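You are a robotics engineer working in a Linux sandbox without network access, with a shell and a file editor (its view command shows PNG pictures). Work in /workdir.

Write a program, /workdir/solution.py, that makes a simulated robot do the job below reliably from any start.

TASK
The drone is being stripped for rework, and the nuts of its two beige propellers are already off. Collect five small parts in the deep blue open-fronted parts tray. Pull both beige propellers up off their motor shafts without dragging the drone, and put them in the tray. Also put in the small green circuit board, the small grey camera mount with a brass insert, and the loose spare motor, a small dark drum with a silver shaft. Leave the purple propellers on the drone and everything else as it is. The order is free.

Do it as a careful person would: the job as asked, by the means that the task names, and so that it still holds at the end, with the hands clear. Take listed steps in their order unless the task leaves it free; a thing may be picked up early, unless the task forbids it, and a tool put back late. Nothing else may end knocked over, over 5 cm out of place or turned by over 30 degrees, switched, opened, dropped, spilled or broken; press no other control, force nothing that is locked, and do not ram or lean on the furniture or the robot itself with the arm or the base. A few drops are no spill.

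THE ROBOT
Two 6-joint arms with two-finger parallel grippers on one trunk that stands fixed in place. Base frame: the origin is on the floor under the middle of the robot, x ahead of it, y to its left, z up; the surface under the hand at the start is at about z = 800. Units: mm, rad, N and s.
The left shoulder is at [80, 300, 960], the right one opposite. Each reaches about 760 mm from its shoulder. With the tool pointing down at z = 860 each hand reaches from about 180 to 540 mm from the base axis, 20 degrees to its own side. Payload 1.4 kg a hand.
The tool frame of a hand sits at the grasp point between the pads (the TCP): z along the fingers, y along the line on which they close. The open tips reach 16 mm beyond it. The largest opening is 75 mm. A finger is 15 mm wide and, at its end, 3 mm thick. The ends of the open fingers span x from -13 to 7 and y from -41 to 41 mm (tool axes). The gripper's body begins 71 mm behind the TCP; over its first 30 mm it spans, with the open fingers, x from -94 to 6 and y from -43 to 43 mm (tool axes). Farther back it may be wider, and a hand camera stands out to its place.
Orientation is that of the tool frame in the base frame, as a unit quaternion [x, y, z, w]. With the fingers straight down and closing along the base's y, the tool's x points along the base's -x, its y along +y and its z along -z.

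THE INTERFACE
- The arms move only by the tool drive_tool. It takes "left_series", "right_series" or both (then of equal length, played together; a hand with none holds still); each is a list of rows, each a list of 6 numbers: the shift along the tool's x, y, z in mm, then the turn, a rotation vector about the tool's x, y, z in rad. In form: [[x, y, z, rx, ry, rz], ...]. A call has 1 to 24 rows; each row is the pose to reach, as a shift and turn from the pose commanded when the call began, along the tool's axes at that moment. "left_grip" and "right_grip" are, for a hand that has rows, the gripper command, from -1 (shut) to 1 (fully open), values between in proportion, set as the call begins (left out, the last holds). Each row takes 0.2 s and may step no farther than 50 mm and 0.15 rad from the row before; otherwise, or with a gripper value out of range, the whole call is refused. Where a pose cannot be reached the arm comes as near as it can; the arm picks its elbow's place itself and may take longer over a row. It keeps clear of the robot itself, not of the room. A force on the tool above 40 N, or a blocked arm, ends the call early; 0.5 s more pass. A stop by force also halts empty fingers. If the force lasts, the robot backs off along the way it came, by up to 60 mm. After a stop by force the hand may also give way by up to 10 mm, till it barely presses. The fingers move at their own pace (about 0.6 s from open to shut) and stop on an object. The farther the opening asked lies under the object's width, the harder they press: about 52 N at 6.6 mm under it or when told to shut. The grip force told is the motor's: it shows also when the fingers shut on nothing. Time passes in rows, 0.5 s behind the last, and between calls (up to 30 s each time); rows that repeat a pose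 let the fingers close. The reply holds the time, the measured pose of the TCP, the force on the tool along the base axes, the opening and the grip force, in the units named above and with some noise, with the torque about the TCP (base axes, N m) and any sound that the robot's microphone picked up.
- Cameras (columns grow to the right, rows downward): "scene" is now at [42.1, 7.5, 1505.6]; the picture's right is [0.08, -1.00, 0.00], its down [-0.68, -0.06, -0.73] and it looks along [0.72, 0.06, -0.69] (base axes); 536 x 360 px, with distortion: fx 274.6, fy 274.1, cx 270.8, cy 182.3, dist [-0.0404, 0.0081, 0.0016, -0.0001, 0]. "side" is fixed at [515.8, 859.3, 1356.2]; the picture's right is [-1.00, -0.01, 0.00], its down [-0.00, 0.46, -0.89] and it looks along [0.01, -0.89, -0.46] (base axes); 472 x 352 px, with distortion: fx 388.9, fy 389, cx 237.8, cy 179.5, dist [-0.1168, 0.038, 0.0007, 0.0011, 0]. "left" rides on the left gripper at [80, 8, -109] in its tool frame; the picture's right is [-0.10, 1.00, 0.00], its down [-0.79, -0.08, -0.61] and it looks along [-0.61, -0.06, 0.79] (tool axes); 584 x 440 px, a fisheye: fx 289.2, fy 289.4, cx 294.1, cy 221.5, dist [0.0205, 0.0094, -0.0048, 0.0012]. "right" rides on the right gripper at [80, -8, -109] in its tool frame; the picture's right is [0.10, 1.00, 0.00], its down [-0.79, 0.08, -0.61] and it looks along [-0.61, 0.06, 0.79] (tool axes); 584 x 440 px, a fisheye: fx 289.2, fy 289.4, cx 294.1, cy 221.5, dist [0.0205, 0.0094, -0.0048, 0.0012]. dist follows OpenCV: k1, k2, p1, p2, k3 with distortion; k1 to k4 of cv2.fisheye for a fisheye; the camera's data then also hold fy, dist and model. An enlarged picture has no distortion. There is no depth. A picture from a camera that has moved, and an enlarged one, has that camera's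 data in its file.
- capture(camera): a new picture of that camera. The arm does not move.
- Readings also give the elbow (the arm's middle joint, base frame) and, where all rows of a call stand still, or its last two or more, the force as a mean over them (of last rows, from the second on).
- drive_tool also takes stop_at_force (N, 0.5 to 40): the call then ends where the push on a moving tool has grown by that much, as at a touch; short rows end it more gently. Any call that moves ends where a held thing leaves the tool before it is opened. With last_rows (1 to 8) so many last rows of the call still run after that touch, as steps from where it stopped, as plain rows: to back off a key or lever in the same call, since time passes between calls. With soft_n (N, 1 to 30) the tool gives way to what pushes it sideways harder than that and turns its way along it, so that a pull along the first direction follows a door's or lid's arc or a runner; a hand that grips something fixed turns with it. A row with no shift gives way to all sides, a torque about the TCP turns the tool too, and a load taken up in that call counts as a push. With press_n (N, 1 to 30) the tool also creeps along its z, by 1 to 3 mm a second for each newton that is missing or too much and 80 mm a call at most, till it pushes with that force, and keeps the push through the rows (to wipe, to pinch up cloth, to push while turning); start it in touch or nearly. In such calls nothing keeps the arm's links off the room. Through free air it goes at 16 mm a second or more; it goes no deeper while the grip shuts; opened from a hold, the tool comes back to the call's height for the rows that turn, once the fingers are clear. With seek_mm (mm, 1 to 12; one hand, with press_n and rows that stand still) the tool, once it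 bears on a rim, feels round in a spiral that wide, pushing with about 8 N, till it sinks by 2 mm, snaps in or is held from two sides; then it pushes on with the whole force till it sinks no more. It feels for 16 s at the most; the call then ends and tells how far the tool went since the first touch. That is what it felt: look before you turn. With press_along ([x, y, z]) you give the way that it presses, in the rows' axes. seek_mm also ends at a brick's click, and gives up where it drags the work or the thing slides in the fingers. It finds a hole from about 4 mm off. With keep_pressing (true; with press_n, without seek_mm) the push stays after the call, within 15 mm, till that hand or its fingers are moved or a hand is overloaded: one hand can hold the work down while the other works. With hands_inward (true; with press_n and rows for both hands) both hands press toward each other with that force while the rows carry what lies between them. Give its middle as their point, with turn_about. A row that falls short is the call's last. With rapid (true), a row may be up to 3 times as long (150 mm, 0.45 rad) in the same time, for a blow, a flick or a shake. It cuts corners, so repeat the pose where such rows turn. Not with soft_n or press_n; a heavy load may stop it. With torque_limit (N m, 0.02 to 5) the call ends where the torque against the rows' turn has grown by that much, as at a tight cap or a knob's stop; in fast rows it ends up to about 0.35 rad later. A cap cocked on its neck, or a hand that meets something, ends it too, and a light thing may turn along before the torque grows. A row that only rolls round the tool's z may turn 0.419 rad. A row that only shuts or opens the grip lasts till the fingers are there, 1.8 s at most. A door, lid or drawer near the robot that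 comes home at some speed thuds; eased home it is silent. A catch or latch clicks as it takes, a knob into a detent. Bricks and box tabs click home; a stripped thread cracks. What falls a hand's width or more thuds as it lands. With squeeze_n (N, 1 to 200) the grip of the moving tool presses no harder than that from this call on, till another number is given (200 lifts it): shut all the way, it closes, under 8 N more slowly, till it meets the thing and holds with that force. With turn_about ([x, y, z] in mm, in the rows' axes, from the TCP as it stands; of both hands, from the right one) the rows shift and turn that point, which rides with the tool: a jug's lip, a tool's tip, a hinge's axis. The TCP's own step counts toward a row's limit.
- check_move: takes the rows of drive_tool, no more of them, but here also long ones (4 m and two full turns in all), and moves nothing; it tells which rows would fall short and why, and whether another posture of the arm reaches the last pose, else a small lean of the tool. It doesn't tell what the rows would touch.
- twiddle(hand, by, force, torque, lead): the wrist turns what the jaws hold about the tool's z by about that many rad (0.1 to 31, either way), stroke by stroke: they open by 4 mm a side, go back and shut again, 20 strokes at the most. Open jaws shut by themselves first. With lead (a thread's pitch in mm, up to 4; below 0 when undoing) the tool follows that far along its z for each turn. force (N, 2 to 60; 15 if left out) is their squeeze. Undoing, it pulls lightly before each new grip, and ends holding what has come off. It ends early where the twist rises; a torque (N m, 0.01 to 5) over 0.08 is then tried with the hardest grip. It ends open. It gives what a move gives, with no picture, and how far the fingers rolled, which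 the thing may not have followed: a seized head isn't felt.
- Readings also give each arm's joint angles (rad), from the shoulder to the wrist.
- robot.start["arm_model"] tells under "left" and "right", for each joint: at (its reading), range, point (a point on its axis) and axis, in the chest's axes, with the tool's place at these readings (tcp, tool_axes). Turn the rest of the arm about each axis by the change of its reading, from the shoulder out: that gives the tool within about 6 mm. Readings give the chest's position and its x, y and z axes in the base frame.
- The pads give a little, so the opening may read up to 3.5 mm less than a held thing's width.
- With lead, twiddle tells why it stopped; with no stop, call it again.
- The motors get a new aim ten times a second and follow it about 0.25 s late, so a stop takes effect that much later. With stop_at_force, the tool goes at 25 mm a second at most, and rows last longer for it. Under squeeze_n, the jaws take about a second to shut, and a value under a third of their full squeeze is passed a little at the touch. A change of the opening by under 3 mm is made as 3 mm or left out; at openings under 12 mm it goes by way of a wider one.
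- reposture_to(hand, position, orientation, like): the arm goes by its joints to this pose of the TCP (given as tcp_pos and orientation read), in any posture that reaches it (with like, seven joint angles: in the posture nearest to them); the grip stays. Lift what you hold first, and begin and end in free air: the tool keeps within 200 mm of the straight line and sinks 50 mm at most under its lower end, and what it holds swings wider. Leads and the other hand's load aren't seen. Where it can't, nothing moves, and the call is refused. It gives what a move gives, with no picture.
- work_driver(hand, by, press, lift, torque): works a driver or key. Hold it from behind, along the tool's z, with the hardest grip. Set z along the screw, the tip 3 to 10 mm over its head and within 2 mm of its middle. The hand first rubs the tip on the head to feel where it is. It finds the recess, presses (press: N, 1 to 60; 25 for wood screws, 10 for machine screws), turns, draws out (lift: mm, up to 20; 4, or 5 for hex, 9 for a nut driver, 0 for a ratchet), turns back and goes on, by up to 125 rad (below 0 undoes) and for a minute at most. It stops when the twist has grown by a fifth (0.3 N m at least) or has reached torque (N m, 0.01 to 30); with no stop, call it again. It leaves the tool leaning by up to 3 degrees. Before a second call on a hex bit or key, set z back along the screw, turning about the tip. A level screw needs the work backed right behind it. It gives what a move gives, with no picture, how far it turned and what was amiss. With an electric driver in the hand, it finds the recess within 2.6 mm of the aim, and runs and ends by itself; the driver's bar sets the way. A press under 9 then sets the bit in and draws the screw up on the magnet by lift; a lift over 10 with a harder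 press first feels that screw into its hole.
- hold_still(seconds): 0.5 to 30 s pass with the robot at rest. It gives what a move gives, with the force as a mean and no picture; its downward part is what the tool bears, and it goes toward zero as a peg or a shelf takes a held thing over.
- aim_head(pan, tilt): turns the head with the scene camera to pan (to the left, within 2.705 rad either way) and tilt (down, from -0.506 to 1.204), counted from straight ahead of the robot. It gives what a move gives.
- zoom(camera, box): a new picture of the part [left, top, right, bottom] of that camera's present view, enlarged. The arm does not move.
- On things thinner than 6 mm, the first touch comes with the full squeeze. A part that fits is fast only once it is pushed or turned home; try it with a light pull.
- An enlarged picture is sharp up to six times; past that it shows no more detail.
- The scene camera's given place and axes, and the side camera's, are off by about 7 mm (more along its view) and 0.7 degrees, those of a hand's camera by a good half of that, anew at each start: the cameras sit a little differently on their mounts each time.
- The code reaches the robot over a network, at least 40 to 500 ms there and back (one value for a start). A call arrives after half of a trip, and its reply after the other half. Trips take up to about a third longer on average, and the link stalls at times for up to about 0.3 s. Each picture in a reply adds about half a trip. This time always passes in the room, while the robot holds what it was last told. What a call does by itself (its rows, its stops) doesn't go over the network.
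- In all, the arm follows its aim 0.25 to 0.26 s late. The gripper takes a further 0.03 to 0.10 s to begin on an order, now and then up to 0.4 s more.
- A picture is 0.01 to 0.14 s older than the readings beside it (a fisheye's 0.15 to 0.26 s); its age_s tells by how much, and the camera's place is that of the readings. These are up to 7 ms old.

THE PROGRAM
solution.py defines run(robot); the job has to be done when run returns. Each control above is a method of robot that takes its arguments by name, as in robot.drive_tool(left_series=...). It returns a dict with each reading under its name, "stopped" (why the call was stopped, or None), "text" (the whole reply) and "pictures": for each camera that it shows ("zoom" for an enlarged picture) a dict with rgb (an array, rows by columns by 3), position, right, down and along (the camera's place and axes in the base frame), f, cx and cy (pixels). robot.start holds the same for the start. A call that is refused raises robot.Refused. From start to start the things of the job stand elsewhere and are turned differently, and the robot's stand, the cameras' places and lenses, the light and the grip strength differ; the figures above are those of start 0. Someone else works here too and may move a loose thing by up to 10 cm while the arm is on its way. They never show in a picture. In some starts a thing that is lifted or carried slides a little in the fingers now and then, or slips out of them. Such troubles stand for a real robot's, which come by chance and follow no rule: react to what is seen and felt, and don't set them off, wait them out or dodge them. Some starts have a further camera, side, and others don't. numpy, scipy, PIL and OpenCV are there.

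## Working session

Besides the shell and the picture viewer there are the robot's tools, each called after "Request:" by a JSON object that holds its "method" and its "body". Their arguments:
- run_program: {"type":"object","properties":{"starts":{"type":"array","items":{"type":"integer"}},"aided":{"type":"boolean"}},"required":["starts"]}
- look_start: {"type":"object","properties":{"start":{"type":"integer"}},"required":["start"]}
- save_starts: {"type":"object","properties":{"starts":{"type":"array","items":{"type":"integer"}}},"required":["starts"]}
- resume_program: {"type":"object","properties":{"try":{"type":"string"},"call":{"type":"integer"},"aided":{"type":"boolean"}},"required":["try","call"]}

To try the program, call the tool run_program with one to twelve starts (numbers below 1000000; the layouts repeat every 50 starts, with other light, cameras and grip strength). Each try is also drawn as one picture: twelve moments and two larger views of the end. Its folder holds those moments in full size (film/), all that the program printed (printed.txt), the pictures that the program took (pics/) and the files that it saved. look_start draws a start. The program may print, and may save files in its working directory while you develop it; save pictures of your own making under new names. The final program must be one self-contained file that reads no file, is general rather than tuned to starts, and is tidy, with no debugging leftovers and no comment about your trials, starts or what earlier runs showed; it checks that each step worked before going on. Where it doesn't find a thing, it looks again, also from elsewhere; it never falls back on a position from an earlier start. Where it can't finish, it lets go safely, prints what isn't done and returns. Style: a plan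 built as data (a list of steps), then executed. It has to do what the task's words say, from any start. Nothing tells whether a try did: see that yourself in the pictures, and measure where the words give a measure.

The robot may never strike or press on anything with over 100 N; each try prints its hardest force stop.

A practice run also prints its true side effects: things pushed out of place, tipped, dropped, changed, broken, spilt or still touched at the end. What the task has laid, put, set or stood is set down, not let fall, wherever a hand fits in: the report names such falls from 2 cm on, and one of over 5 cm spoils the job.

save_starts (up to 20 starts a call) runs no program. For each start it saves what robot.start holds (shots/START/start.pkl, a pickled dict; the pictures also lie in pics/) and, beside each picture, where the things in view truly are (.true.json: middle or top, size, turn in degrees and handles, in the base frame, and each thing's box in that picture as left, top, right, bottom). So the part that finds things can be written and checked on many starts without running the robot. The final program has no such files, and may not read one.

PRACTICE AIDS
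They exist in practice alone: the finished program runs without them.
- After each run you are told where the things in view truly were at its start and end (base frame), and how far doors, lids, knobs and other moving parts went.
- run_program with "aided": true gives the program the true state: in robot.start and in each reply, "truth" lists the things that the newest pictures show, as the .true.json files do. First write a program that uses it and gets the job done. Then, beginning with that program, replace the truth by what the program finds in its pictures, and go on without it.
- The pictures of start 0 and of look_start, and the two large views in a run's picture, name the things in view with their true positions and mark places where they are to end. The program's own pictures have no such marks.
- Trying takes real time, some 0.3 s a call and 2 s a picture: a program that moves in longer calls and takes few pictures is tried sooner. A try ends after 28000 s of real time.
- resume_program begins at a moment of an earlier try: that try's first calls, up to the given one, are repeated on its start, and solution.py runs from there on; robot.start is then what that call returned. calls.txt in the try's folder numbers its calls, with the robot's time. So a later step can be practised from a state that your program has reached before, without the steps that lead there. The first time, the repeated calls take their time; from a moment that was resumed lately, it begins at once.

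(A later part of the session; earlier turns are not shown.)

```bash
cd /workdir && ls && cp -r src src_v6 && wc -l src/* && cat src/10_base.py src/20_arm.py
```

```text
dev
pics
runs
shots
solution.py
src
src_handover
src_v1
src_v2
src_v3
src_v4
src_v5
start0
view
  359 src/10_base.py
  219 src/20_arm.py
  254 src/30_see.py
  139 src/40_room.py
  260 src/50_grasp.py
  243 src/60_job.py
  311 src/70_skills.py
   78 src/80_plan.py
 1863 total
"""Collect two beige propellers, a circuit board, a camera mount and a spare motor in the blue tray.

All places are kept in the frame of the head camera's map of the bench. A hand camera's picture is
matched against that map to tell where the hand truly is, since the motors' readings are off.
Units are mm, rad and N.
"""
import collections
import contextlib
import copy
import functools
import itertools
import re
from dataclasses import dataclass, replace

import cv2
import numpy as np
from scipy.optimize import least_squares, minimize
from scipy.spatial.distance import cdist
from scipy.spatial.transform import Rotation

BENCH, FELT, FELT_SPECKLE = 800.0, 805.0, 0.035
UP = np.array([0.0, 0.0, 1.0])
FULL_OPENING = 75.0
WORK_AREA = (200, 900), (-500, 700)
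rad = np.radians


class Trouble(Exception):
    """A step did not work; the plan may look again and retry it."""


# ---------------------------------------------------------------- geometry

def unit(v):
    return np.asarray(v, float) / np.linalg.norm(v)


def heading(angle):
    return np.array([np.cos(angle), np.sin(angle), 0.0])


def wrap(angle, period=2 * np.pi):
    return (angle + period / 2) % period - period / 2


def turn(vector):
    return cv2.Rodrigues(np.asarray(vector, float))[0]


def turn_of(matrix):
    return Rotation.from_matrix(matrix).as_rotvec()


def tool_axes(yaw, lean=0.0, side_lean=0.0):
    """Fingers down with the camera behind them, leaning toward yaw and then to the side."""
    return turn(yaw * UP) @ turn([0, -lean, 0]) @ turn([side_lean, 0, 0]) @ np.diag([-1.0, 1.0, -1.0])


@dataclass
class Pose:
    p: np.ndarray
    R: np.ndarray

    @property
    def yaw(self):
        return np.arctan2(self.R[1, 0], self.R[0, 0])

    def __matmul__(self, other):
        return Pose(self.p + self.R @ other.p, self.R @ other.R)

    def inverse(self):
        return Pose(-self.R.T @ self.p, self.R.T)

    def carry(self, points):
        return np.asarray(points, float) @ self.R.T + self.p

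    def local(self, points):
        return (np.asarray(points, float) - self.p) @ self.R

    def hits(self, rays, z):
        """Where rays, given along the pose's own axes, meet a level."""
        rays = rays @ self.R.T
        return self.p + rays * ((z - self.p[2]) / rays[..., 2:])

    def shifted(self, shift):
        return Pose(self.p + shift, self.R)

    def nudged(self, twist):
        """Shifted and turned (about its own origin) along the base axes."""
        return Pose(self.p + twist[:3], turn(twist[3:]) @ self.R)

    def twist_to(self, other):
        return np.r_[other.p - self.p, turn_of(other.R @ self.R.T)]

    def line_to(self, other, step=40.0, angle=0.12):
        twist = self.twist_to(other)
        count = int(max(1, np.ceil(np.linalg.norm(twist[:3]) / step), np.ceil(np.linalg.norm(twist[3:]) / angle)))
        return [self.nudged(twist * (i + 1) / count) for i in range(count)]


def thinned(start, poses, step=36.0, angle=0.12):
    """Rows that follow a path, each as long as a row may well be."""
    fine = [pose for a, b in zip([start] + poses, poses) for pose in a.line_to(b, step / 5, angle / 5)]
    rows = [start]
    for pose, following in zip(fine, fine[1:]):
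        twist = rows[-1].twist_to(following)
        if np.linalg.norm(twist[:3]) > step or np.linalg.norm(twist[3:]) > angle:
            rows.append(pose)
    return rows[1:] + [fine[-1]]


# ---------------------------------------------------------------- pictures

class View:
    """A picture with its lens and its camera's pose."""

    def __init__(self, picture):
        self.rgb = np.asarray(picture["rgb"])
        self.height, self.width = self.rgb.shape[:2]
        u, _, vt = np.linalg.svd(np.array([picture["right"], picture["down"], picture["along"]], float).T)
        self.pose = Pose(np.array(picture["position"], float), u @ vt)
        self.focal = np.array([picture["f"], picture.get("fy", picture["f"])])
        self.middle = np.array([picture["cx"], picture["cy"]])
        self.dist = np.array(picture.get("dist", np.zeros(5)), float)
        self.fisheye = picture.get("model") == "fisheye"
        self.usable = np.ones((self.height, self.width), bool)
        if self.fisheye:
            rows, columns = np.mgrid[:self.height, :self.width]
            self.usable = np.hypot(columns - self.middle[0], rows - self.middle[1]) < 1.08 * self.focal[0]

    def placed(self, pose):
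        view = copy.copy(self)
        view.pose = pose
        return view

    def reduced(self, width):
        view, scale = copy.copy(self), width / self.width
        view.rgb = cv2.resize(self.rgb, None, fx=scale, fy=scale, interpolation=cv2.INTER_AREA)
        view.height, view.width = view.rgb.shape[:2]
        view.usable = cv2.resize(self.usable.astype(np.float32), (view.width, view.height), interpolation=cv2.INTER_AREA) > 0.99
        view.focal, view.middle = self.focal * scale, (self.middle + 0.5) * scale - 0.5
        return view

    def _fisheye_gain(self, angle):
        k, a2 = self.dist, np.minimum(angle * angle, 2.5)
        return 1 + a2 * (k[0] + a2 * (k[1] + a2 * (k[2] + a2 * k[3])))

    def _project(self, local):
        x, y, z, k = local[..., 0], local[..., 1], local[..., 2], self.dist
        if self.fisheye:
            r = np.maximum(np.hypot(x, y), 1e-9)
            angle = np.arctan2(r, z)
            gain = angle * self._fisheye_gain(angle) / r
            a, b = x * gain, y * gain
        else:
            z = np.maximum(z, 1e-3)
            x, y = x / z, y / z
            r2 = np.minimum(x * x + y * y, 4.0)
            gain = 1 + r2 * (k[0] + r2 * (k[1] + r2 * k[4]))
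            a = x * gain + 2 * k[2] * x * y + k[3] * (r2 + 2 * x * x)
            b = y * gain + k[2] * (r2 + 2 * y * y) + 2 * k[3] * x * y
        return np.stack([a, b], -1) * self.focal + self.middle

    def pixels(self, points):
        return self._project(self.pose.local(points))

    def local_rays(self, pixels):
        m = (np.asarray(pixels, float) - self.middle) / self.focal
        if self.fisheye:
            angle = r = np.maximum(np.linalg.norm(m, axis=-1, keepdims=True), 1e-9)
            for _ in range(6):
                angle = r / self._fisheye_gain(angle)
            return np.concatenate([m / r * np.sin(angle), np.cos(angle)], -1)
        rays = np.concatenate([m, np.ones_like(m[..., :1])], -1)
        for _ in range(6):
            rays[..., :2] += (pixels - self._project(rays)) / self.focal
        return rays / np.linalg.norm(rays, axis=-1, keepdims=True)

    def on_level(self, pixels, z):
        return self.pose.hits(self.local_rays(pixels), z)

    def sample(self, image, points):
        """The image's values where a 2D array of points shows, and which of them are in sight."""
        uv = np.clip(self.pixels(points), -10, 5000).astype(np.float32)
        seen = cv2.remap(self.usable.astype(np.float32), uv[..., 0], uv[..., 1], cv2.INTER_LINEAR) > 0.99
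        return cv2.remap(image.astype(np.float32), uv[..., 0], uv[..., 1], cv2.INTER_LINEAR), seen


def level_grid(x_range, y_range, z, cell):
    x, y = np.meshgrid(np.arange(*x_range, cell), np.arange(*y_range, cell), indexing="ij")
    return np.stack([x, y, np.full_like(x, z)], -1).astype(float)


def blur(image, sigma):
    return cv2.GaussianBlur(image.astype(np.float32), (0, 0), sigma)


def top_view(rgb, grid, eye):
    """Colours over a level grid, as the picture of a camera at eye that looks straight down."""
    cell, corner = grid[1, 0, 0] - grid[0, 0, 0], grid[-1, -1]
    return View({"rgb": np.clip(rgb, 0, 255).astype(np.uint8)[::-1, ::-1].copy(), "position": eye,
                 "right": [0, -1, 0], "down": [-1, 0, 0], "along": [0, 0, -1], "f": (eye[2] - corner[2]) / cell,
                 "cx": (corner[1] - eye[1]) / cell, "cy": (corner[0] - eye[0]) / cell})


class Head:
    """The head camera. It stays as it is aimed, so that all its pictures share one frame."""

    CELL = 0.8

    def __init__(self, robot, pan, tilt):
        self.robot = robot
        robot.aim_head(pan=pan, tilt=tilt)
        self.twist = np.zeros(6)
        self.wide = self.capture()

    def mend(self, twist):
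        self.twist = twist
        self.wide = self.capture()

    def _view(self, picture):
        view = View(picture)
        return view.placed(view.pose.nudged(self.twist))

    def capture(self):
        return self._view(self.robot.capture(camera="scene")["pictures"]["scene"])

    def zoom(self, points):
        """An enlarged picture that takes in these points."""
        size = np.array([self.wide.width, self.wide.height], float)
        pixels = np.clip(self.wide.pixels(points).reshape(-1, 2), 0, size)
        half = size / 2 * np.clip((np.ptp(pixels, axis=0) / size).max(), 1 / 6, 1)
        middle = np.clip((pixels.min(0) + pixels.max(0)) / 2, half, size - half)
        reply = self.robot.zoom(camera="scene", box=np.r_[middle - half, middle + half].tolist())
        return self._view(reply["pictures"]["zoom"])

    def survey(self):
        """Enlarged pictures of the whole bench, joined to one as if the camera looked straight down."""
        wide = self.wide = self.capture()
        grid = level_grid(*WORK_AREA, BENCH, self.CELL)
        rough, _ = wide.sample(wide.rgb, grid)
        total, weights = np.zeros_like(rough), np.zeros(grid.shape[:2], np.float32)
        for tile in (tile for band in np.array_split(grid, 2) for tile in np.array_split(band, 4, axis=1)):
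            view = self.zoom(tile[::10, ::10])
            rgb, seen = view.sample(view.rgb, grid)
            weight = np.minimum(cv2.distanceTransform(seen.astype(np.uint8), cv2.DIST_L2, 3), 40) ** 2
            gain = (rough[seen].mean(0) + 1) / (rgb[seen].mean(0) + 1) if seen.any() else 1
            total += rgb * gain * weight[..., None]
            weights += weight
        return top_view((total + 1e-3 * rough) / (weights[..., None] + 1e-3), grid, wide.pose.p)


@dataclass
class Fix:
    """A camera's pose, the information matrix of its fit, and the matched rays and bench points."""
    pose: Pose
    information: np.ndarray
    rays: np.ndarray
    points: np.ndarray


def true_seat(eye, fixes, ends, length):
    """The twist that mends the head camera's height and tilt, from hand-camera fixes and a known length."""
    def misfit(x):
        mended = eye.nudged(np.r_[0, 0, x[:3], 0])
        a, b = mended.hits(eye.local(ends), ends[0][2])
        misses = [(fix.pose.nudged(twist).hits(fix.rays, fix.points[:, 2:])
                   - mended.hits(eye.local(fix.points), fix.points[:, 2:]))[:, :2].ravel()
                  for fix, twist in zip(fixes, x[3:].reshape(-1, 6))]
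        return np.concatenate([[20 * (np.linalg.norm(a - b) - length), x[0] / 15, x[1] / 0.012, x[2] / 0.012]] + misses)

    scale = [1, 0.002, 0.002] + [1, 1, 1, 0.005, 0.005, 0.005] * len(fixes)
    return np.r_[0, 0, least_squares(misfit, np.zeros(len(scale)), x_scale=scale).x[:3], 0]


class BenchMap:
    """The bench top's mottling seen from straight above; tells where a hand camera really is."""

    CELL, PATCH = 1.5, 14

    def __init__(self, survey):
        self.grid = level_grid(*WORK_AREA, BENCH, self.CELL)
        light = np.log(survey.rgb.mean(-1) + 12)
        speckle, _ = survey.sample(blur(abs(blur(light, 1.0) - blur(light, 3.0)), 6.0), self.grid)
        self.grid[speckle > FELT_SPECKLE, 2] = FELT
        self.texture, self.known = self._flatten(survey)

    def _flatten(self, view, window=np.s_[:, :]):
        grid = self.grid[window]
        grey, seen = view.sample(blur(np.log(view.rgb.mean(-1) + 12), 0.7), grid)
        blue, _ = view.sample(blueness(view.rgb), grid)
        seen &= blue < 0.1
        fine, coarse = (blur(grey * seen, s) / (blur(seen, s) + 1e-6) for s in (1.0, 6.0))
        return (np.tanh((fine - coarse) / 0.08) * seen).astype(np.float32), seen

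    def _matches(self, view, reach):
        """Bench points as the view places them, and where the map has the same patches."""
        h, height = self.PATCH, view.pose.p[2] - BENCH
        near = np.linalg.norm(self.grid[..., :2] - view.pose.p[:2], axis=-1) < 3.2 * height + 60
        if height < 15 or not near.any():
            return np.zeros((0, 3)), np.zeros((0, 3))
        rows, columns = np.flatnonzero(near.any(1)), np.flatnonzero(near.any(0))
        window = np.s_[rows[0]:rows[-1] + 1, columns[0]:columns[-1] + 1]
        texture, seen = self._flatten(view, window)
        grid, padded = self.grid[window], np.pad(self.texture[window], reach)
        whole = cv2.erode((seen & (self.known & near)[window]).astype(np.uint8), np.ones((2 * h + 1, 2 * h + 1)),
                          borderValue=0)
        stride = int(np.clip(np.sqrt(whole.sum() / 500), 5, 16))
        here, there = [], []
        for i, j in np.argwhere(whole[::stride, ::stride]) * stride:
            score = cv2.matchTemplate(padded[i - h:i + h + 2 * reach + 1, j - h:j + h + 2 * reach + 1],
                                      texture[i - h:i + h + 1, j - h:j + h + 1], cv2.TM_CCOEFF_NORMED)
            _, best, _, (b, a) = cv2.minMaxLoc(score)
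            if best > 0.55 and 0 < a < 2 * reach and 0 < b < 2 * reach:
                shift = [a + peak_offset(score[a - 1:a + 2, b]) - reach, b + peak_offset(score[a, b - 1:b + 2]) - reach, 0]
                here.append(grid[i, j])
                there.append(grid[i, j] + self.CELL * np.array(shift))
        return np.array(here), np.array(there)

    def locate(self, view, reach=28):
        """Where the camera truly is, or None."""
        guess, twist = view.pose, np.zeros(6)
        for reach, tolerance in ((reach, 4.0), (6, 2.0), (3, 1.2)):
            here, there = self._matches(view, reach)
            if len(here) < 25:
                return None
            _, agree = cv2.findHomography(here[:, :2], there[:, :2], cv2.RANSAC, tolerance)
            agree = agree.ravel() > 0
            if agree.sum() < 20:
                return None
            rays, there = view.local_rays(view.pixels(here[agree])), there[agree]

            def misfit(twist):
                return np.r_[(guess.nudged(twist).hits(rays, there[:, 2:]) - there)[:, :2].ravel(), twist[:3] / 15, twist[3:] / 0.1]

            fit = least_squares(misfit, twist, loss="soft_l1", f_scale=0.7, x_scale=[1, 1, 1, 0.01, 0.01, 0.01])
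            twist = fit.x
            view = view.placed(guess.nudged(twist))
        if agree.sum() < 0.25 * len(agree) or np.linalg.norm(twist[:3]) > 45 or np.linalg.norm(twist[3:]) > 0.2:
            return None
        return Fix(view.pose, fit.jac.T @ fit.jac / 4.0, rays, there)


def peak_offset(three):
    return 0.5 * (three[0] - three[2]) / min(three[0] - 2 * three[1] + three[2], -1e-6)


def blueness(rgb):
    """1 on the tray and the work mat, which can both be moved."""
    r, _, b = np.moveaxis(blur(rgb, 1.5), -1, 0)
    return ((b - r > 0.4 * b) & (b - r > 20)).astype(np.float32)


def tray_colour(rgb):
    """1 where a pixel has the tray's deep blue, as opposed to the work mat's sky blue."""
    r, g, b = np.moveaxis(blur(rgb, 0.7), -1, 0)
    return ((b - r > 0.38 * b) & (b - r > 12) & (g - r < 0.44 * (b - r)) & (g - r > 0.02 * (b - r))).astype(np.float32)


# ---------------------------------------------------------------- the arms

UPPER_ARM, FOREARM, WRIST_LINK, ELBOW_BEND = 264.0, 252.24, 74.0, 0.2402
WRIST_TO_TCP = np.array([44.0, 0.0, 166.3])
JOINT_LOW = np.array([-2.4, -1.45, 0.62, -1.49, -1.45, -2.0])
JOINT_HIGH = np.array([2.4, 2.0, 2.95, 1.49, 1.45, 2.0])
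FINGER_CORNER = np.array([6.5, 0.0, 15.5])
FRICTION_LAG, SHOULDER_LAG = np.array([3, 7, 6, 5, 4, 3]) / 1000, np.array([0, 7.5, 0, 0, 0, 0]) / 1000


class Arm:
    """One arm. Poses are true ones, in the map's frame, unless their name says 'read'."""

    def __init__(self, robot, side):
        self.robot, self.side = robot, side
        self.sign = 1.0 if side == "left" else -1.0
        self.root = np.array(robot.start["chest position"]) + [60.0, 300.0 * self.sign, 0.0]
        self.reply = robot.start
        self.commanded = self.read_pose()
        self.camera = self.commanded.inverse() @ View(robot.start["pictures"][side]).pose
        # Joint offsets (6) and the map's shift and turn (6), tracked by a Kalman filter.
        self.errors = np.zeros(12)
        self.covariance = np.diag(np.r_[rad([1.0, 1.0, 1.5, 3.0, 3.0, 3.0]), [10.0] * 3, [0.01] * 3] ** 2)
        self.sag = np.zeros(6)
        self.partner, self.located, self.mishaps = None, False, []
        self.popped = False  # whether the propeller on this arm's side has come loose

    # -- kinematics

    def links(self, q):
        """The tool's pose, and a point and the direction of each joint's axis."""
        R, p = np.eye(3), self.root.copy()
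        points, axes = [], []
        offsets = ([0, 0, 0], [20, 0, 0], [0, 0, UPPER_ARM], [-60, 0, 245], [0, 0, WRIST_LINK], [0, 0, 0])
        for angle, offset, axis in zip(q, offsets, np.eye(3)[[2, 1, 1, 1, 0, 2]]):
            p = p + R @ offset
            points.append(p)
            axes.append(R @ axis)
            R = R @ turn(axis * angle)
        return Pose(p + R @ WRIST_TO_TCP, R), np.array(points), np.array(axes)

    def joints(self, read):
        """Joint angles for a read pose; the elbow's goes below its limit where the pose is too far."""
        wrist = read.p - read.R @ WRIST_TO_TCP - self.root
        yaw = np.arctan2(wrist[1], wrist[0])
        m = turn(-yaw * UP) @ read.R
        pitch = wrap(np.arctan2(m[0, 2], m[2, 2]) - np.pi * 0.75) + np.pi * 0.75
        r = np.hypot(wrist[0], wrist[1]) - 20 - WRIST_LINK * np.sin(pitch)
        z = wrist[2] - WRIST_LINK * np.cos(pitch)
        bend = np.arccos(np.clip((r * r + z * z - UPPER_ARM ** 2 - FOREARM ** 2) / (2 * UPPER_ARM * FOREARM), -1, 1))
        shoulder = np.arctan2(r, z) - np.arctan2(FOREARM * np.sin(bend), UPPER_ARM + FOREARM * np.cos(bend))
        elbow = bend + ELBOW_BEND
        return np.array([yaw, shoulder, elbow, pitch - shoulder - elbow,
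                         -np.arcsin(np.clip(m[1, 2], -1, 1)), np.arctan2(m[1, 0], m[1, 1])])

    def _error_matrix(self, read):
        _, points, axes = self.links(self.joints(read))
        return np.hstack([np.vstack([np.cross(axes, read.p - points).T, axes.T]), np.eye(6)])

    def as_true(self, read):
        return read.nudged(self._error_matrix(read) @ self.errors)

    def as_read(self, pose):
        read = pose
        for _ in range(3):
            read = pose.nudged(-self._error_matrix(read) @ self.errors)
        return read

    def slack(self, read):
        """How far the nearest joint is from its limit; below zero the pose is out of reach."""
        q = self.joints(read)
        return min((q - JOINT_LOW).min(), (JOINT_HIGH - q).min())

    def doubt(self, pose):
        """A penalty for each time that the hand failed at about this pose."""
        twists = (pose.twist_to(other) for other in self.mishaps)
        return sum(6 for twist in twists if np.linalg.norm(twist[:3]) < 20 and np.linalg.norm(twist[3:]) < rad(10))

    # -- readings

    def read_pose(self):
        return Pose(np.array(self.reply[self.side + "_tcp_pos"]),
                    Rotation.from_quat(self.reply[self.side + "_orientation"]).as_matrix())

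    def pose(self):
        return self.as_true(self.read_pose())

    def opening(self):
        return self.reply[self.side + "_gripper_width"]

    # -- moving

    def drive(self, reads, opening=None, **options):
        """Run through read poses, skipping one or two that are out of reach; raises Trouble at a refusal or a stop."""
        if opening is not None:
            options[self.side + "_grip"] = float(np.clip(2 * opening / FULL_OPENING - 1, -1, 1))
        shorts = 0
        while reads:
            steps = [self.commanded.inverse() @ read for read in reads[:24]]
            options[self.side + "_series"] = [np.r_[s.p, turn_of(s.R)].tolist() for s in steps]
            try:
                self.reply = self.partner.reply = self.robot.drive_tool(**options)
            except self.robot.Refused as refusal:
                raise Trouble(f"a move was refused: {refusal}") from None
            self.popped |= "pop" in str(self.reply.get("heard"))
            short = re.search(r"out of reach[^\n]*?row (\d+)", self.reply["text"])
            done = int(short[1]) if short else len(steps)
            self.commanded = self.read_pose() if short or self.reply["stopped"] else reads[done - 1]
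            shorts += bool(short)
            if self.reply["stopped"] or shorts > 2:
                raise Trouble(self.reply["stopped"] or f"the {self.side} arm cannot go that way")
            reads = reads[done:]
            if short and reads:
                reads = self.commanded.line_to(reads[0]) + reads[1:]

    def push_by(self, shift, step=4.0):
        """Shift the aim, keeping whatever lead it has over the soft joints."""
        self.drive(self.commanded.line_to(self.commanded.shifted(shift), step))

    def glide(self, reads, step=14.0, touching=False, gain=0.3):
        """Pass through read poses in straight lines, aiming ahead of each joint by what friction makes it trail."""
        if not reads:
            raise Trouble(f"the {self.side} hand cannot reach that far")
        path, rows = [self.read_pose()], [self.commanded]
        for read in reads:
            path += path[-1].line_to(read, step, max(0.08, step / 320))
        q = np.array([self.joints(read) for read in path])
        lags = (FRICTION_LAG + SHOULDER_LAG * q[1:, 1:2].clip(0)) * np.tanh(np.diff(q, axis=0) / 0.0015)
        for aim in np.clip(q[1:] + self.sag + lags, JOINT_LOW, JOINT_HIGH):
            rows += rows[-1].line_to(self.links(aim)[0], 48.0, 0.145)
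        self.drive(rows[1:])
        miss = np.linalg.norm(self.read_pose().p - reads[-1].p)
        dbg("glide", self.side, len(rows) - 1, touching, self.read_pose().p - reads[-1].p, (q[-1] - self.joints(self.read_pose())) * 1e3, self.sag * 1e3)  # dev
        if not touching and miss > 25:
            raise Trouble(f"something holds the {self.side} hand back")
        if not touching and miss < 13:
            self.sag = np.clip(self.sag + gain * (q[-1] - self.joints(self.read_pose())), -0.05, 0.05)

    def settle(self, pose, within=2.0):
        """Bring the hand to rest at the pose; gives how far off it stays."""
        for _ in range(4):
            if np.linalg.norm(self.pose().p - pose.p) > within:
                self.glide([self.as_read(pose)], 6.0, gain=0.55)
        return np.linalg.norm(self.pose().p - pose.p)

    def lean_on(self, pose, depth):
        """Lower the hand slowly toward a depth under the pose, so that it rests lightly on what is there."""
        self.glide([self.as_read(pose.shifted(-depth * UP))], 4.0, touching=True)

    def relax(self, depth):
        """Ease the push of a hand that rests on something, or it would slide as soon as the fingers move."""
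        self.drive(self.commanded.line_to(self.links(self.joints(self.read_pose()) + self.sag)[0].shifted(-depth * UP)))

    def grip(self, opening, squeeze=200.0, rows=5):
        with contextlib.suppress(Trouble):
            self.drive([self.commanded] * rows, opening, squeeze_n=float(squeeze))
        return self.opening()

    # -- the hand camera

    def look(self, load=None):
        return self.own_view(self.robot.capture(camera=self.side)["pictures"][self.side], load)

    def own_view(self, picture, load=None):
        """A picture of this hand's camera, placed where the hand is, with the hand and its load masked."""
        view = View(picture)
        own, half = view.placed(self.camera), self.opening() / 2
        finger = [(x, y, z) for x, z, thick in ((8, 17, 3), (-6, 17, 3), (8, -12, 9), (8, -58, 34), (8, -73, 34), (-97, -58, 34))
                  for y in (half - 1, half + thick)]
        body = [(x, y, z) for x, z in ((9, -62), (9, -95), (-15, -150), (-97, -62)) for y in (-46, 0, 46)]
        mask = np.zeros(view.usable.shape, np.uint8)
        for points in (np.array(finger), np.array(finger) * [1, -1, 1], body):
            cv2.fillConvexPoly(mask, cv2.convexHull(own.pixels(points).astype(np.int32)), 1)
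        for pixel in () if load is None else own.pixels(load[:, :3]).astype(int):
            cv2.circle(mask, pixel.tolist(), 14, 1, -1)
        view.usable = view.usable & (cv2.dilate(mask, np.ones((7, 7))) == 0)
        return view.placed(self.pose() @ self.camera)

    def calibrate_camera(self):
        """Find the camera's true seat on the hand from the open fingertips, dark before a light wall."""
        view = View(self.robot.capture(camera=self.side)["pictures"][self.side])
        self.camera = self.read_pose().inverse() @ view.pose
        own, rays = view.placed(self.camera), []
        half = self.opening() / 2 + 1.9
        for side in (-1, 1):
            u, v = own.pixels(FINGER_CORNER + [0, side * half, 0]).astype(int)
            patch = cv2.resize(view.rgb[v - 30:v + 40, u - 35:u + 35].max(-1), None, fx=4, fy=4,
                               interpolation=cv2.INTER_CUBIC)
            light, dark = np.percentile(patch, [70, 2])
            _, labels, stats, _ = cv2.connectedComponentsWithStats((patch < 0.55 * light + 0.45 * dark).astype(np.uint8))
            finger = np.bincount(labels[-1], minlength=2)[1:].argmax() + 1
            if light < 1.8 * dark or len(stats) < 2 or not 8 < stats[finger, cv2.CC_STAT_TOP] < 230:
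                return False
            rows, columns = np.nonzero(labels == finger)
            tip = np.array([columns[rows <= rows.min() + 3].mean(), rows.min()])
            rays.append(self.camera.R @ own.local_rays((tip + 0.5) / 4 - 0.5 + [u - 35, v - 30]))
        ranges = np.linalg.lstsq(np.array([-rays[0], rays[1]]).T, [0, 2 * half, 0], rcond=None)[0]
        left, right = rays[0] * ranges[0], rays[1] * ranges[1]
        seat = FINGER_CORNER - (left + right) / 2
        if np.linalg.norm(right - left - [0, 2 * half, 0]) > 3.5 or np.linalg.norm(seat - self.camera.p) > 24:
            return False
        self.camera = Pose(seat, self.camera.R)
        return True

    def correct(self, fix):
        """Take in a measured pose of the hand camera."""
        read, seen = self.read_pose(), fix.pose @ self.camera.inverse()
        lever = np.eye(6)
        lever[:3, 3:] = np.cross(np.eye(3), seen.p - fix.pose.p).T
        noise = lever @ np.linalg.inv(fix.information) @ lever.T
        noise += np.diag(np.r_[[0.01 * max(seen.p[2] - BENCH, 30)] * 3, [0.003] * 3] ** 2)
        self.covariance += np.diag(np.r_[[0.002] * 3, [0.006] * 3, [1.0] * 3, [0.002] * 3] ** 2)
        H = self._error_matrix(read)
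        gain = self.covariance @ H.T @ np.linalg.inv(H @ self.covariance @ H.T + noise)
        self.errors += gain @ (read.twist_to(seen) - H @ self.errors)
        self.covariance -= gain @ H @ self.covariance
        self.located = True
```

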